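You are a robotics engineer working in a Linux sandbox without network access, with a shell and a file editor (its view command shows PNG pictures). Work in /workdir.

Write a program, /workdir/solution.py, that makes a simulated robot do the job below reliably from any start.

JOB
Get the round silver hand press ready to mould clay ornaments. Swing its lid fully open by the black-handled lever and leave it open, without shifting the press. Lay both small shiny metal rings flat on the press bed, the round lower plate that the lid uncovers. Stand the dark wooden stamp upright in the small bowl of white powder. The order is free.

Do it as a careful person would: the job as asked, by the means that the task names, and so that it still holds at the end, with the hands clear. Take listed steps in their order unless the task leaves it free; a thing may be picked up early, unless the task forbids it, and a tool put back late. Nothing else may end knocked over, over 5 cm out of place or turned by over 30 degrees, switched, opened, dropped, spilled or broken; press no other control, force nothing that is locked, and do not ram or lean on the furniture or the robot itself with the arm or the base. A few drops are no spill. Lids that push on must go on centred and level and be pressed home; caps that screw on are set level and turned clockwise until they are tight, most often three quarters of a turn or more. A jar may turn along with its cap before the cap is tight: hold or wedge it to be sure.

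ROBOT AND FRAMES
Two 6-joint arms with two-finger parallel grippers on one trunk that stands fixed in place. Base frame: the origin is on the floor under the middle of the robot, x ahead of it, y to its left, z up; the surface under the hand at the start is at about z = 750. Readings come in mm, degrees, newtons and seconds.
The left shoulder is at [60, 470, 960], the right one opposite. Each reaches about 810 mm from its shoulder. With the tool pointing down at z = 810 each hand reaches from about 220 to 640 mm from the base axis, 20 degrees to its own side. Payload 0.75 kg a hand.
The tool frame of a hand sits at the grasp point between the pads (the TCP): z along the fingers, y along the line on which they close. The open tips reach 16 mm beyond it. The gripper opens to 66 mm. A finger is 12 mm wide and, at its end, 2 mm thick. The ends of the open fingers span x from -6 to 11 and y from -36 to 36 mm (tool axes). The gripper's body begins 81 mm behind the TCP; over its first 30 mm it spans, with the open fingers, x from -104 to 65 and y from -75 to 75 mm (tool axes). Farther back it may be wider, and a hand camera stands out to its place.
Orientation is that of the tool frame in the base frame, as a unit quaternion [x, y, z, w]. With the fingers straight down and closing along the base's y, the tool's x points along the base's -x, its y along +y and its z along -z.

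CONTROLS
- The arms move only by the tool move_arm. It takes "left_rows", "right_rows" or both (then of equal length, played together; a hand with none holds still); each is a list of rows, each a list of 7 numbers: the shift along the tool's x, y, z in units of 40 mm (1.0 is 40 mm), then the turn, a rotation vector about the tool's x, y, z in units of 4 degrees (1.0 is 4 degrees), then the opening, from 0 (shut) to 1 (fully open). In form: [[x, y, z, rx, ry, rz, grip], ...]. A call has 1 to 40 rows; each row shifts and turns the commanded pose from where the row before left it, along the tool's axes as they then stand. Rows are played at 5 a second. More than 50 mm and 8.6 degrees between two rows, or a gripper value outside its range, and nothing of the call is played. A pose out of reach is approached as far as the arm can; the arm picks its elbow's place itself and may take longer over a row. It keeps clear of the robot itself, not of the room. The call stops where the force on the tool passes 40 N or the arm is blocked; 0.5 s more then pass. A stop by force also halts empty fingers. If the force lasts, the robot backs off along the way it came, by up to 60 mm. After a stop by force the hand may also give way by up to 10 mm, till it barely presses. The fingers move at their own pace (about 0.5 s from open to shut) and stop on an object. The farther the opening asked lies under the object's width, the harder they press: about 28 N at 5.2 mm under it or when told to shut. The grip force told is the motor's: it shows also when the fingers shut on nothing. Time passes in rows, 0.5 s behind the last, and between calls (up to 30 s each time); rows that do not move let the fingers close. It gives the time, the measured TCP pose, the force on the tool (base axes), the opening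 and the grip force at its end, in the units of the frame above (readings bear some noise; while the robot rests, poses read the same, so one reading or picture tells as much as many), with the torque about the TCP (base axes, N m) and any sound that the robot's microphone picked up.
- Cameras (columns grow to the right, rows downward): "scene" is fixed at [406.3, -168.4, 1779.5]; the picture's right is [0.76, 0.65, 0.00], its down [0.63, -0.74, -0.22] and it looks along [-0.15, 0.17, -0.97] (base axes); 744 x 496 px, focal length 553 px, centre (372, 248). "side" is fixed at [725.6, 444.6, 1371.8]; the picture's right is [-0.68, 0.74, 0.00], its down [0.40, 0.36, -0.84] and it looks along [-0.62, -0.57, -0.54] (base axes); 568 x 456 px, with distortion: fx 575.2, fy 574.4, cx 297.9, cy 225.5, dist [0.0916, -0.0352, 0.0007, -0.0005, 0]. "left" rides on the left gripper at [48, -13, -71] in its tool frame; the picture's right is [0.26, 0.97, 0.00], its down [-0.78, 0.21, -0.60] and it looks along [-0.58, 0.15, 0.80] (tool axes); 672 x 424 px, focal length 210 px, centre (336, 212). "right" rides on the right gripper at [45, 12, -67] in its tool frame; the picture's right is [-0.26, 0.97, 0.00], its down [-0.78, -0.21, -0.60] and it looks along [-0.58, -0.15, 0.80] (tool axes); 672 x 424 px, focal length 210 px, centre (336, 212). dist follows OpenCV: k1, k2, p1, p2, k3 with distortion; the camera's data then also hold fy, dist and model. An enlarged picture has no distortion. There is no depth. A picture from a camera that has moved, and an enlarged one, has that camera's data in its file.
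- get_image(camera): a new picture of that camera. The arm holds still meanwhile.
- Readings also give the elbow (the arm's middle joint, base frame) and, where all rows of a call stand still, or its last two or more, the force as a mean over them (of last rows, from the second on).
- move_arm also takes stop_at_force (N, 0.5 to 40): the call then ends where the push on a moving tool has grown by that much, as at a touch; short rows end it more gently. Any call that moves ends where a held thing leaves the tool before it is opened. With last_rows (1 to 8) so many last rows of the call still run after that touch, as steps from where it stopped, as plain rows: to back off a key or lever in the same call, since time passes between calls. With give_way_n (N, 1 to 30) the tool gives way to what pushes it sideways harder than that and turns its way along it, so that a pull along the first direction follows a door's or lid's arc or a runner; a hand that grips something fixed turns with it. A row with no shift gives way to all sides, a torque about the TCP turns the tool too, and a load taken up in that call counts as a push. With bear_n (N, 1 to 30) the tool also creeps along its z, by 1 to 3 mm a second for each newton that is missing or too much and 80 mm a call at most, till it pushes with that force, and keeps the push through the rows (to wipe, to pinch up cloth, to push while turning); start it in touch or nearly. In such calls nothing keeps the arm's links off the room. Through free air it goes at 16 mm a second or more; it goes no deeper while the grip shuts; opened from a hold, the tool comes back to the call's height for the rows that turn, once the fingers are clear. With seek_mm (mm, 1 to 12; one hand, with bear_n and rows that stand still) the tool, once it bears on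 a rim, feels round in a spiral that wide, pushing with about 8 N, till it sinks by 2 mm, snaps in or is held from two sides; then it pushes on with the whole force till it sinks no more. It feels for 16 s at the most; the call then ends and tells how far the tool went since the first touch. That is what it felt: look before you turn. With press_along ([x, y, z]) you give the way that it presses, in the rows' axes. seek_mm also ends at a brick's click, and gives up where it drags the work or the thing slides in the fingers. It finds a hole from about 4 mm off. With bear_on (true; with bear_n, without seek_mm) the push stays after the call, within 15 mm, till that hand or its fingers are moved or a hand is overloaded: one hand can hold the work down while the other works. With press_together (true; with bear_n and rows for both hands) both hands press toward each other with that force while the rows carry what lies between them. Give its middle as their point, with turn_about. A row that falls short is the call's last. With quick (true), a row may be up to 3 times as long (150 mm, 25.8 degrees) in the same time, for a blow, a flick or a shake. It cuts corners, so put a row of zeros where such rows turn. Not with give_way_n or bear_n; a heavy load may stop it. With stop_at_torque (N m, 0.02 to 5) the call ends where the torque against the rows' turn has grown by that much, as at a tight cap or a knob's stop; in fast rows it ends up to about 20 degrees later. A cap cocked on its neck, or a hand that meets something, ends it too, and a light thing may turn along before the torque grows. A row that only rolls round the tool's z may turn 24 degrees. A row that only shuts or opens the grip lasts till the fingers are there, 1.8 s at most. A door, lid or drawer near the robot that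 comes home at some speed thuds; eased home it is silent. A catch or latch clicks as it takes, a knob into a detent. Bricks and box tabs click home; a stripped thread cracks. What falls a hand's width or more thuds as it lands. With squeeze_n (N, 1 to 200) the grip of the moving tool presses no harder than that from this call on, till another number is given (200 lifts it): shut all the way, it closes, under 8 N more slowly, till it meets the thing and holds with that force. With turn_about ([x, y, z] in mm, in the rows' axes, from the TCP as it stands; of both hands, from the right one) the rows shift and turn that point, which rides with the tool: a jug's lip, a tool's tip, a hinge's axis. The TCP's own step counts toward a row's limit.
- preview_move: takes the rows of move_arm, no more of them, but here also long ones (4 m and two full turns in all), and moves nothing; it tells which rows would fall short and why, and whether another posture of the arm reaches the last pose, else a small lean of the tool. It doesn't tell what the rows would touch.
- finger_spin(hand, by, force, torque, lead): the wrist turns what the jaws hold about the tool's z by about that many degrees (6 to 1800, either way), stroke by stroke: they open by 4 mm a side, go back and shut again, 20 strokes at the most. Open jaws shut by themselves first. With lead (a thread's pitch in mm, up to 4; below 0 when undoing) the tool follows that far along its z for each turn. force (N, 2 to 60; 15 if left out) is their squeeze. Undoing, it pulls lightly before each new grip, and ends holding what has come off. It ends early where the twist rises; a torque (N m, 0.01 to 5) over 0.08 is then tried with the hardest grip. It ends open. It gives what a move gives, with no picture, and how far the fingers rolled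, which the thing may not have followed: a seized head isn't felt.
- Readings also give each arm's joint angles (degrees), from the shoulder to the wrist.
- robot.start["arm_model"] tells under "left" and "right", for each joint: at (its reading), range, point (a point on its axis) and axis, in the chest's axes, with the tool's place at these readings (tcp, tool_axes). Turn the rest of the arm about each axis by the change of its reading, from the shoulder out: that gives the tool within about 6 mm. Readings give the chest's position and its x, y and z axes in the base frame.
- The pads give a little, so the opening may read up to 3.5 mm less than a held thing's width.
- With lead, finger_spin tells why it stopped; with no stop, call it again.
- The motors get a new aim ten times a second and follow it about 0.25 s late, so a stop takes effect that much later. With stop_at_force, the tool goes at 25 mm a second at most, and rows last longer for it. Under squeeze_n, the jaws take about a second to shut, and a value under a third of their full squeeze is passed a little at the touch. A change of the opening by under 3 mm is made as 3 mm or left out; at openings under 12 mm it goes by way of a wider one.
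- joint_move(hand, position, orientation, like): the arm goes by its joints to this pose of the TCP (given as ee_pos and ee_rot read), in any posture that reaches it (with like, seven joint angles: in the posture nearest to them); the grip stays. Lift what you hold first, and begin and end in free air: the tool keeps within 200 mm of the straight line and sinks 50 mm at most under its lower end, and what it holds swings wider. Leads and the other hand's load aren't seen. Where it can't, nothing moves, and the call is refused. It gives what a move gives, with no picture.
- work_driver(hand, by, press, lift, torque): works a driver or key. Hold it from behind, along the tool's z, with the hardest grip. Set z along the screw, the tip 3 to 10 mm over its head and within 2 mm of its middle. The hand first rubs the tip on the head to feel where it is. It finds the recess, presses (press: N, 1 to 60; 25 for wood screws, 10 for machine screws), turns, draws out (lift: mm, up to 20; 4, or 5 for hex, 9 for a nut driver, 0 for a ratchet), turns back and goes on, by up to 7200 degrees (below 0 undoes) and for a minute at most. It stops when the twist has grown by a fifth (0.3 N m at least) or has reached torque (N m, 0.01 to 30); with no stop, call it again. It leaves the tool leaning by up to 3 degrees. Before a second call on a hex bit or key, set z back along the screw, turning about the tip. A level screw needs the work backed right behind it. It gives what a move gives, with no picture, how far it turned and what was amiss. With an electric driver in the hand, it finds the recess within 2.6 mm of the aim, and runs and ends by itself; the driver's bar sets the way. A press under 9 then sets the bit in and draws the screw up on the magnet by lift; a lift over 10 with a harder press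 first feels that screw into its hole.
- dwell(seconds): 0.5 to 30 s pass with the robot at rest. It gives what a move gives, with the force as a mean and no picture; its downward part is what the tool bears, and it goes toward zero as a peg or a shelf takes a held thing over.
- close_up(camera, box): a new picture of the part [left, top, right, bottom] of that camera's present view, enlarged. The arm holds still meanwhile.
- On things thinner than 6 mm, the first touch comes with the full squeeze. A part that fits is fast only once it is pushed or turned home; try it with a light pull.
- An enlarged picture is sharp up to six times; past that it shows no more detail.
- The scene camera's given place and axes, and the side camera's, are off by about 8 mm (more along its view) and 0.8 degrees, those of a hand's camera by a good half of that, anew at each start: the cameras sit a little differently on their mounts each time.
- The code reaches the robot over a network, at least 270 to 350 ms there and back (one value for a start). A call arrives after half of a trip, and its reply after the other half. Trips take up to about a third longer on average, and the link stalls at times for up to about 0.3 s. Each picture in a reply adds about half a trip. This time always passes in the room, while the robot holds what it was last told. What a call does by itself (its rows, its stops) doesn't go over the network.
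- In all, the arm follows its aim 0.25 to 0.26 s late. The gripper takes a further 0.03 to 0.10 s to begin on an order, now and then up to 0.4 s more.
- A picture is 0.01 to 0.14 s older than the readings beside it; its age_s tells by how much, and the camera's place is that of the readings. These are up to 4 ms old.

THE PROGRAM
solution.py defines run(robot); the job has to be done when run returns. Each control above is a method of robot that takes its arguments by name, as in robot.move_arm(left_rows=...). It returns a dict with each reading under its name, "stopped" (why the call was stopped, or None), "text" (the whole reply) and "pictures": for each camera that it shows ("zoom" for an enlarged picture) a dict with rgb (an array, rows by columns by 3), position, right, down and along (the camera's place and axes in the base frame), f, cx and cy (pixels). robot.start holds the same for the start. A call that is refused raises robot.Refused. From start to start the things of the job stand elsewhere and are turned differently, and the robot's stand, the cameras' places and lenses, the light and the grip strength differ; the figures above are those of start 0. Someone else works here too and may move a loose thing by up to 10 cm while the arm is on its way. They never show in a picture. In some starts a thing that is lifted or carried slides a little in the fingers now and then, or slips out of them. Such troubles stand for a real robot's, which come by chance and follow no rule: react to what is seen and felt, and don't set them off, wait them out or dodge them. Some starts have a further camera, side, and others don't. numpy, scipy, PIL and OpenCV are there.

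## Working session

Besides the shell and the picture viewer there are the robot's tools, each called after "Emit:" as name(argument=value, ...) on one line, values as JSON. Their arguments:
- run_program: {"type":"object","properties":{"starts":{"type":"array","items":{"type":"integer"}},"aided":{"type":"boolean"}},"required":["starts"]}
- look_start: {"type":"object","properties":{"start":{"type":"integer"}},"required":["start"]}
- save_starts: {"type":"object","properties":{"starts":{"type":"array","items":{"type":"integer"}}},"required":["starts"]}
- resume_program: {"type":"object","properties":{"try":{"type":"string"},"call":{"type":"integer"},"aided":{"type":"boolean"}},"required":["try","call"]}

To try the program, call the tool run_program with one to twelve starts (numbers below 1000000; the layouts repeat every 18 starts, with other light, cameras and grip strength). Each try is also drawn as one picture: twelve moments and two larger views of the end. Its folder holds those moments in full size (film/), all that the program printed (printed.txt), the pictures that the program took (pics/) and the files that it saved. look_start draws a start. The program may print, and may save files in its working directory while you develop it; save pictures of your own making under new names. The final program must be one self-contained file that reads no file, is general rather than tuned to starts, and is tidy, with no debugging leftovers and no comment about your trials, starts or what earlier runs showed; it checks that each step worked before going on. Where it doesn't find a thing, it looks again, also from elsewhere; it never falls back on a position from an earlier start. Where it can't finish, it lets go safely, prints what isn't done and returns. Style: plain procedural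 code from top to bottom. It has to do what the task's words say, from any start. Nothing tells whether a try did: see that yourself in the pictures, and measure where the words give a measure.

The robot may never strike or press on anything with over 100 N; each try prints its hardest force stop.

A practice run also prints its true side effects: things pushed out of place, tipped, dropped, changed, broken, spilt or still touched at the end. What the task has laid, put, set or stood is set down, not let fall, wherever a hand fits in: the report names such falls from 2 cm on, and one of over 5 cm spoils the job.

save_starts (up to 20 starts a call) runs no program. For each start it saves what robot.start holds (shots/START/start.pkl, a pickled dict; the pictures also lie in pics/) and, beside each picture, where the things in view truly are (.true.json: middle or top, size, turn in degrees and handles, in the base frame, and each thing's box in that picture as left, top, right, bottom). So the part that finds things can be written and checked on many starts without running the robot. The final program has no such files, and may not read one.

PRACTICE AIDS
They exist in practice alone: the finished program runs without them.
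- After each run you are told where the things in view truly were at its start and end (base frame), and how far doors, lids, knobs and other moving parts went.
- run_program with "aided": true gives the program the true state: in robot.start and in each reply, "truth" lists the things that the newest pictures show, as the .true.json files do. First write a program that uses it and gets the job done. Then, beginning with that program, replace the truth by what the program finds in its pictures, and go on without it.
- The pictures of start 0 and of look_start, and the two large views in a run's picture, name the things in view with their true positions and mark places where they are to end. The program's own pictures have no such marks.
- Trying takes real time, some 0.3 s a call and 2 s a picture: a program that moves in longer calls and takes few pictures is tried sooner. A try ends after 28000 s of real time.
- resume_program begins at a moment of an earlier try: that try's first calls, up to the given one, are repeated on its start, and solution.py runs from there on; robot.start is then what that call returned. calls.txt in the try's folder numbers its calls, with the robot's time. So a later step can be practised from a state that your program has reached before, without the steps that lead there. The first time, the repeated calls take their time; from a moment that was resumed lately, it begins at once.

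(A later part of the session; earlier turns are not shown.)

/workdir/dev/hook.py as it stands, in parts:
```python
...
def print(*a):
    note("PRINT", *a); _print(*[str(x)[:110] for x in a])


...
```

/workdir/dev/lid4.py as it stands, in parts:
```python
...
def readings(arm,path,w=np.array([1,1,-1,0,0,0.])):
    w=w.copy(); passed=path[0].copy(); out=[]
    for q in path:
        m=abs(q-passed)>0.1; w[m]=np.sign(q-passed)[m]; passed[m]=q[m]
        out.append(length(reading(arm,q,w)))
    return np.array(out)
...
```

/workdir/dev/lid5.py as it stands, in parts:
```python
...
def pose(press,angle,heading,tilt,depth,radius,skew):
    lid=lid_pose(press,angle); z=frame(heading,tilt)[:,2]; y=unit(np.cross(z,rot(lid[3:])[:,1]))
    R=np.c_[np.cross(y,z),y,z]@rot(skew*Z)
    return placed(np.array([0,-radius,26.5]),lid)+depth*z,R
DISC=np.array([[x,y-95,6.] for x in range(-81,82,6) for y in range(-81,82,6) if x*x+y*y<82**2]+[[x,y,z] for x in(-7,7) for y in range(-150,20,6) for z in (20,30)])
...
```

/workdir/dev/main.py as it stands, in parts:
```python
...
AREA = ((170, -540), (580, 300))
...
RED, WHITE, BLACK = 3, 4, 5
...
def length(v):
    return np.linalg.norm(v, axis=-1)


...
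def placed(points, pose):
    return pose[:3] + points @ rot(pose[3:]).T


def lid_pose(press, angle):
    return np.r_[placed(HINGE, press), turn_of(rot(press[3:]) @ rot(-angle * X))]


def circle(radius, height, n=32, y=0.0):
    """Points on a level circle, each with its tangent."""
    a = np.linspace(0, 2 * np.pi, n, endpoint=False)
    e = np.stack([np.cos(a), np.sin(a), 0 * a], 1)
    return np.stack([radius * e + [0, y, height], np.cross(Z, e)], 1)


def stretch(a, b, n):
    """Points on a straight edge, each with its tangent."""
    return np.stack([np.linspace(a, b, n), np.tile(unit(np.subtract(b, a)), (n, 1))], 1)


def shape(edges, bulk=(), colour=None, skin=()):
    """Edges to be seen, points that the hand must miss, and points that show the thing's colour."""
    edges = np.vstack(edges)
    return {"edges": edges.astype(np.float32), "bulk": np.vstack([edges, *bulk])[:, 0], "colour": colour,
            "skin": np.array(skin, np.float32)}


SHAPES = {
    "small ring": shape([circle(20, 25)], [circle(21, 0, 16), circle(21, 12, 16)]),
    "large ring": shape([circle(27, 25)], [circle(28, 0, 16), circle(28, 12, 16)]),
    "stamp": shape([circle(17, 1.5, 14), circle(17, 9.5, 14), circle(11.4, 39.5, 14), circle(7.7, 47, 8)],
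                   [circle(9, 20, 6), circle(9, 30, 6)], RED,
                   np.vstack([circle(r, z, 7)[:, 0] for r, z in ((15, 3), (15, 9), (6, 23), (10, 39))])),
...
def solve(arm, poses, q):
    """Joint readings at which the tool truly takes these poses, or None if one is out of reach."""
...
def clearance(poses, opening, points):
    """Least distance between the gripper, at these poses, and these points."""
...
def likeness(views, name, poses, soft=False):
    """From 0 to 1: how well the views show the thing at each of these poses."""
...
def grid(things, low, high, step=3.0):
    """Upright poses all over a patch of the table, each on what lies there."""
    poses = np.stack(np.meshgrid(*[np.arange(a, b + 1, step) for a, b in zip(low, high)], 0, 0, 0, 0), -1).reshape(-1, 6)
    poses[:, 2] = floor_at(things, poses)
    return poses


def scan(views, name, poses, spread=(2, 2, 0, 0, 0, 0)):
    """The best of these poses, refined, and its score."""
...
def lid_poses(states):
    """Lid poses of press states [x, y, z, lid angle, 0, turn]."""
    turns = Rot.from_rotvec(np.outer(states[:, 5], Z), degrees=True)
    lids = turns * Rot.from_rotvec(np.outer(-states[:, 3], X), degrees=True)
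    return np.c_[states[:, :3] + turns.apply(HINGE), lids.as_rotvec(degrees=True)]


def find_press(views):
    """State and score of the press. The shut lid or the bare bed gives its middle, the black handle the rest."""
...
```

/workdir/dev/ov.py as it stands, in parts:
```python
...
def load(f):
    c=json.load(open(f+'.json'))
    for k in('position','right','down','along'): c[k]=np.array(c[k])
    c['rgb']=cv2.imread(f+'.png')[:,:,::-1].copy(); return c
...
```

```bash
cd /workdir && cat > dev/lid6.py <<'E'
from lid5 import *
import lid4
A=np.linspace(0,103,19)
for px,py in ((460,-10),(410,-10),(410,40),(460,40)):
    press=np.array([px,py,750,0,0,0.])
    tab=np.array([[x,y,750.] for x in range(px-200,px+50,10) for y in range(py-260,py+100,10)])
    base=np.vstack([placed(SHAPES['press']['bulk'],press),tab]); res=[]
    for h0,t0,h1,t1,flip in itertools.product((0,15),(56,),(30,38,45,52),(60,70,80,90),(0,180)):
        P=[pose(press,a,h0+(h1-h0)*a/105,t0+(t1-t0)*a/105,8,216,flip) for a in A]
        path=solve(right,P,np.array([50.,30,80,0,50,0]))
        if path is None: continue
        cl=np.array([clearance([q],40 if a==0 else 25,np.vstack([base,placed(DISC,lid_pose(press,a))])) for a,q in zip(A,P)])
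        rd=readings(right,path)*.8
        p,R=P[-1]; back=solve(right,[(p-s*R[:,2],R) for s in (0,5,20,40,60)],path[-1]); rb=readings(right,back)*.8
        res.append((min(cl.min(),(path[:,2].min()-50)/1.2,path[:,4].min()-4),(h0,t0,h1,t1,flip),'c %.0f/%.0f e %.0f j2 %.0f j5 %.0f read %.0f back %.0f dq %.0f'%(cl[0],cl.min(),path[:,2].min(),path[:,1].max(),abs(path[:,4]).min(),rd.max(),rb[1:].max(),abs(np.diff(path,axis=0)).max()),path[0],path[-1]))
    res.sort(key=lambda r:-r[0])
    for r in res[:7]: print(px,py,'%.1f'%r[0],*r[1:])
E
cd dev && python lid6.py
```

```text
460 -10 4.1 (15, 56, 52, 80, 180) c 12/11 e 55 j2 51 j5 10 read 32 back 37 dq 10 [  50.   36.  111. -119.   33.   63.] [  60.   51.   55. -121.   10.  -65.]
460 -10 4.0 (0, 56, 52, 80, 180) c 13/11 e 55 j2 51 j5 10 read 32 back 37 dq 9 [ 55.  39. 104. -94.  43.  43.] [  60.   51.   55. -120.   10.  -66.]
460 -10 4.0 (0, 56, 52, 80, 0) c 13/8 e 55 j2 51 j5 10 read 32 back 37 dq 9 [ 55.  39. 104. -94.  43. 223.] [  60.   51.   55. -120.   10.  113.]
460 -10 3.5 (15, 56, 52, 90, 180) c 12/3 e 58 j2 53 j5 21 read 30 back 35 dq 8 [  50.   36.  111. -119.   33.   63.] [  60.   53.   58. -156.   21.  -30.]
460 -10 3.3 (0, 56, 52, 90, 180) c 13/3 e 58 j2 53 j5 22 read 30 back 35 dq 7 [ 55.  39. 104. -94.  43.  43.] [  60.   53.   58. -155.   22.  -31.]
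460 -10 1.9 (15, 56, 45, 80, 180) c 12/12 e 52 j2 52 j5 18 read 33 back 39 dq 11 [  50.   36.  111. -119.   33.   63.] [  62.   52.   52. -101.   18.  -85.]
460 -10 1.8 (0, 56, 45, 80, 180) c 13/11 e 52 j2 52 j5 18 read 34 back 39 dq 9 [ 55.  39. 104. -94.  43.  43.] [  62.   52.   52. -100.   18.  -85.]
410 -10 11.2 (0, 56, 52, 80, 180) c 13/11 e 65 j2 45 j5 16 read 26 back 30 dq 9 [ 61.  36. 111. -93.  46.  48.] [  64.   45.   65. -127.   16.  -58.]
410 -10 11.1 (15, 56, 52, 80, 180) c 12/11 e 66 j2 45 j5 16 read 26 back 30 dq 10 [  57.   33.  118. -116.   38.   67.] [  64.   45.   66. -128.   16.  -57.]
410 -10 10.6 (15, 56, 45, 80, 180) c 12/12 e 63 j2 47 j5 23 read 27 back 32 dq 10 [  57.   33.  118. -116.   38.   67.] [  67.   47.   63. -109.   23.  -74.]
410 -10 10.4 (0, 56, 45, 80, 180) c 13/11 e 63 j2 47 j5 23 read 27 back 32 dq 9 [ 61.  36. 111. -93.  46.  48.] [  67.   47.   63. -109.   23.  -75.]
410 -10 8.3 (15, 56, 52, 70, 180) c 12/12 e 60 j2 45 j5 13 read 28 back 33 dq 13 [  57.   33.  118. -116.   38.   67.] [  64.   45.   60.  -64.   13. -121.]
410 -10 8.2 (0, 56, 52, 70, 180) c 13/13 e 60 j2 45 j5 14 read 28 back 33 dq 11 [ 61.  36. 111. -93.  46.  48.] [  64.   45.   60.  -64.   14. -120.]
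410 -10 8.2 (0, 56, 52, 70, 0) c 13/13 e 60 j2 45 j5 14 read 28 back 33 dq 11 [ 61.  36. 111. -93.  46. 228.] [ 64.  45.  60. -64.  14.  59.]
410 40 -3.5 (15, 56, 52, 90, 180) c 12/3 e 46 j2 59 j5 20 read 40 back 45 dq 9 [  61.   37.  108. -105.   38.   57.] [  67.   59.   46. -131.   20.  -55.]
410 40 -3.5 (15, 56, 52, 90, 0) c 12/0 e 46 j2 59 j5 20 read 40 back 45 dq 9 [  61.   37.  108. -105.   38.  237.] [  67.   59.   46. -131.   20.  125.]
410 40 -3.7 (0, 56, 52, 90, 180) c 13/3 e 46 j2 59 j5 21 read 40 back 45 dq 9 [ 64.  41.  99. -84.  48.  40.] [  67.   59.   46. -130.   21.  -56.]
410 40 -3.7 (0, 56, 52, 90, 0) c 13/0 e 46 j2 59 j5 21 read 40 back 45 dq 9 [ 64.  41.  99. -84.  48. 220.] [  67.   59.   46. -130.   21.  124.]
410 40 -6.7 (15, 56, 52, 80, 180) c 12/11 e 42 j2 57 j5 15 read 44 back 50 dq 12 [  61.   37.  108. -105.   38.   57.] [  66.   57.   42.  -84.   15. -101.]
410 40 -6.7 (15, 56, 52, 80, 0) c 12/8 e 42 j2 57 j5 15 read 45 back 50 dq 12 [  61.   37.  108. -105.   38.  237.] [ 66.  57.  42. -84.  15.  78.]
410 40 -6.9 (0, 56, 52, 80, 180) c 13/11 e 42 j2 57 j5 15 read 45 back 50 dq 11 [ 64.  41.  99. -84.  48.  40.] [  67.   57.   42.  -84.   15. -101.]
460 40 -19.2 (15, 56, 52, 90, 180) c 12/3 e 27 j2 68 j5 12 read 87 back 78 dq 17 [  55.   40.  101. -105.   33.   52.] [  62.   68.   27. -112.   12.  -76.]
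460 40 -19.3 (15, 56, 52, 90, 0) c 12/0 e 27 j2 68 j5 12 read 87 back 79 dq 17 [  55.   40.  101. -106.   33.  232.] [  62.   68.   27. -111.   12.  104.]
460 40 -19.5 (0, 56, 52, 90, 180) c 13/3 e 27 j2 68 j5 12 read 88 back 79 dq 15 [ 58.  44.  93. -84.  45.  34.] [  62.   68.   27. -111.   12.  -77.]
460 40 -19.5 (0, 56, 52, 90, 0) c 13/0 e 27 j2 68 j5 12 read 88 back 79 dq 15 [ 58.  44.  93. -84.  45. 214.] [  62.   68.   27. -110.   12.  102.]
460 40 -31.5 (15, 56, 52, 80, 180) c 12/11 e 12 j2 72 j5 14 read 1348 back 117 dq 34 [  55.   40.  101. -105.   33.   52.] [  62.   72.   12.  -34.   19. -154.]
460 40 -32.1 (15, 56, 52, 80, 0) c 12/8 e 11 j2 73 j5 14 read 7206 back 117 dq 34 [  55.   40.  101. -106.   33.  232.] [ 62.  73.  11. -33.  20.  26.]
```

```bash
cd /workdir && cat > dev/ring1.py <<'E'
import sys,pickle,time; sys.path.insert(0,'/workdir/dev')
import main
from main import *
np.set_printoptions(precision=1,suppress=True,linewidth=220)
def ribs(r,n,zs): return np.array([[[r*np.cos(a),r*np.sin(a),z],Z] for a in np.arange(n)*2*np.pi/n for z in zs])
def models(r):
    return {'top':shape([circle(r-1,25)]),
            'two':shape([circle(r-1,25,28),circle(r-.5,0,20)]),
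            'rib':shape([circle(r-1,25,28),circle(r-.5,0,16),ribs(r-.5,12,(12.5,))]),
            'wall':shape([circle(r-1,25,24),circle(r-.5,0,24),ribs(r,24,(12.5,))])}
NAMES={'small ring':'small ring form','large ring':'middle ring form'}
def surveys(run):
    L=pickle.load(open(f'/workdir/runs/{run}/log.pkl','rb')); F=pickle.load(open(f'/workdir/runs/{run}/found.pkl','rb'))
    for idx in F:
        idx=[i for i in idx if i is not None]; T={}
        for i in range(max(idx)+1): T.update(L[i][1])
        yield idx,[L[i][0] for i in idx],T
        for i in idx: L[i][0].pop('maps',None)
if __name__=='__main__':
  for run,use in (('009_start0',(0,3,4,5)),('009_start10',(0,3,4,5,6))):
    for k,(idx,views,T) in enumerate(surveys(run)):
        if k not in use: continue
        state,_=find_press(views); things={'press':state*[1,1,1,0,0,1]}; g=state[:2]-T['press bed']['top'][:2]
        poses=grid(things,*AREA)
        for name,r in (('small ring',21),('large ring',28)):
            t=T[NAMES[name]]; c=np.array(t['centre'][:2])+g; out=[]
            for m,sh in models(r).items():
                SHAPES['x']=sh; d=length(poses[:,:2]-c)
                p1,v1=scan(views,'x',poses[d<9]); p0,v0=scan(views,'x',poses[d>15])
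                out.append('%s %.2f/%.2f e%.0f %s'%(m,v1,v0,length(p1[:2]-c),p0[:2].round()))
            print(run,k,name[:5],t['centre'],t['tilt'],' | '.join(out))
E
cd dev && python ring1.py
```

```text
009_start0 0 small [256.0, 101.0, 762.0] 0 top 0.77/0.47 e1 [268. -65.] | two 0.60/0.42 e3 [261. -50.] | rib 0.51/0.32 e1 [258. -52.] | wall 0.42/0.27 e1 [260. -53.]
009_start0 0 large [254.0, -59.0, 762.0] 0 top 0.82/0.37 e3 [268.  90.] | two 0.72/0.56 e4 [264. -54.] | rib 0.56/0.46 e4 [264. -54.] | wall 0.45/0.43 e5 [265. -55.]
009_start0 3 small [256.0, 101.0, 762.0] 0 top 0.73/0.43 e2 [ 321. -291.] | two 0.60/0.33 e3 [451.  27.] | rib 0.50/0.31 e3 [457.  29.] | wall 0.42/0.29 e5 [449.  27.]
009_start0 3 large [440.0, 34.0, 783.0] 0 top 0.58/0.48 e2 [ 328. -284.] | two 0.49/0.34 e3 [ 329. -283.] | rib 0.50/0.28 e1 [ 330. -285.] | wall 0.49/0.21 e2 [ 327. -285.]
009_start0 4 small [444.0, 37.0, 783.0] 0 top 0.56/0.44 e1 [ 323. -291.] | two 0.45/0.30 e2 [ 325. -292.] | rib 0.47/0.29 e2 [ 325. -292.] | wall 0.47/0.24 e2 [ 325. -293.]
009_start0 4 large [503.0, 49.0, 775.0] 31 top 0.27/0.48 e10 [ 329. -285.] | two 0.16/0.35 e18 [ 330. -284.] | rib 0.13/0.29 e8 [ 330. -284.] | wall 0.09/0.22 e19 [ 328. -284.]
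009_start0 5 small [444.0, 37.0, 783.0] 0 top 0.57/0.45 e1 [ 322. -291.] | two 0.48/0.30 e1 [ 323. -290.] | rib 0.48/0.27 e1 [ 326. -293.] | wall 0.45/0.23 e2 [ 326. -293.]
009_start0 5 large [503.0, 49.0, 775.0] 31 top 0.28/0.50 e8 [ 328. -283.] | two 0.13/0.35 e5 [ 329. -283.] | rib 0.15/0.29 e1 [ 328. -285.] | wall 0.11/0.21 e1 [ 331. -285.]
009_start10 0 small [281.0, 44.0, 762.0] 0 top 0.77/0.44 e4 [ 306. -152.] | two 0.61/0.39 e4 [ 308. -152.] | rib 0.51/0.31 e3 [ 309. -152.] | wall 0.42/0.25 e2 [ 309. -151.]
009_start10 0 large [309.0, -145.0, 762.0] 0 top 0.81/0.43 e4 [ 430. -318.] | two 0.67/0.34 e3 [278.  52.] | rib 0.56/0.28 e3 [279.  53.] | wall 0.46/0.26 e3 [279.  53.]
009_start10 3 small [281.0, 44.0, 762.0] 0 top 0.77/0.45 e4 [ 312. -204.] | two 0.61/0.36 e4 [ 315. -204.] | rib 0.52/0.28 e3 [ 312. -204.] | wall 0.43/0.24 e3 [ 317. -188.]
009_start10 3 large [318.0, -197.0, 762.0] 0 top 0.77/0.49 e4 [ 434. -316.] | two 0.63/0.41 e4 [ 432. -315.] | rib 0.51/0.32 e4 [ 432. -315.] | wall 0.42/0.27 e4 [ 432. -315.]
009_start10 4 small [494.0, 86.0, 783.0] 0 top 0.63/0.46 e1 [ 427. -328.] | two 0.53/0.36 e2 [ 315. -203.] | rib 0.53/0.28 e3 [ 315. -204.] | wall 0.50/0.23 e1 [ 426. -328.]
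009_start10 4 large [318.0, -197.0, 762.0] 0 top 0.75/0.47 e4 [ 433. -315.] | two 0.62/0.40 e2 [ 432. -312.] | rib 0.51/0.30 e3 [ 431. -314.] | wall 0.42/0.27 e2 [ 433. -315.]
009_start10 5 small [494.0, 86.0, 783.0] 0 top 0.58/0.44 e2 [ 426. -328.] | two 0.47/0.34 e1 [ 427. -328.] | rib 0.49/0.29 e1 [ 427. -328.] | wall 0.46/0.25 e1 [ 426. -329.]
009_start10 5 large [431.0, 92.0, 783.0] 0 top 0.52/0.48 e2 [ 435. -317.] | two 0.45/0.40 e1 [ 437. -317.] | rib 0.45/0.32 e2 [ 435. -317.] | wall 0.45/0.27 e1 [ 434. -315.]
009_start10 6 small [494.0, 86.0, 783.0] 0 top 0.57/0.43 e2 [ 427. -327.] | two 0.45/0.33 e1 [ 427. -327.] | rib 0.46/0.26 e1 [ 427. -327.] | wall 0.43/0.23 e1 [419.  89.]
009_start10 6 large [431.0, 92.0, 783.0] 0 top 0.54/0.46 e2 [ 415. -320.] | two 0.45/0.40 e1 [ 432. -312.] | rib 0.47/0.32 e1 [ 433. -314.] | wall 0.43/0.27 e1 [ 433. -315.]
```

```bash
cd /workdir && cat > dev/h1.py <<'E'
from ring1 import *
skin=[[9*np.cos(a),y,27+9*np.sin(a)] for y in (-208,-230,-251,-272) for a in np.arange(8)*np.pi/4]
SHAPES['handle']=shape([stretch([3*s,-208,26+8.5*s],[3*s,-272,27+8.5*s],12) for s in(-1,1)],colour=BLACK,skin=np.array(skin)*[.7,1,.7]+[0,0,8])
for run in('009_start0','009_start10'):
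    L=pickle.load(open(f'/workdir/runs/{run}/log.pkl','rb'))
    idx,views,T=next(surveys(run)); state,_=find_press(views); lid=lid_poses(state[None])[0]
    for i in (14,15):
        print(run,i,[round(float(likeness([L[i][0]],'handle',lid+[0,0,dz,0,0,0])[0]),2) for dz in range(-12,13,2)],likeness([L[i][0]],'handle',lid+[[40,0,0,0,0,0],[0,60,0,0,0,0],[-40,0,0,0,0,0]]))
E
cd dev && python h1.py
```

```text
009_start0 14 [0.38, 0.48, 0.55, 0.57, 0.76, 0.73, 0.65, 0.5, 0.37, 0.34, 0.34, 0.38, 0.43] [0.  0.3 0. ]
009_start0 15 [0.23, 0.34, 0.46, 0.53, 0.62, 0.44, 0.49, 0.34, 0.27, 0.25, 0.13, 0.1, 0.15] [0.3 0.4 0. ]
009_start10 14 [0.3, 0.42, 0.52, 0.55, 0.67, 0.75, 0.68, 0.49, 0.38, 0.32, 0.33, 0.31, 0.37] [0.  0.3 0. ]
009_start10 15 [0.2, 0.27, 0.39, 0.44, 0.62, 0.71, 0.58, 0.47, 0.35, 0.23, 0.14, 0.13, 0.09] [0.2 0.3 0. ]
```

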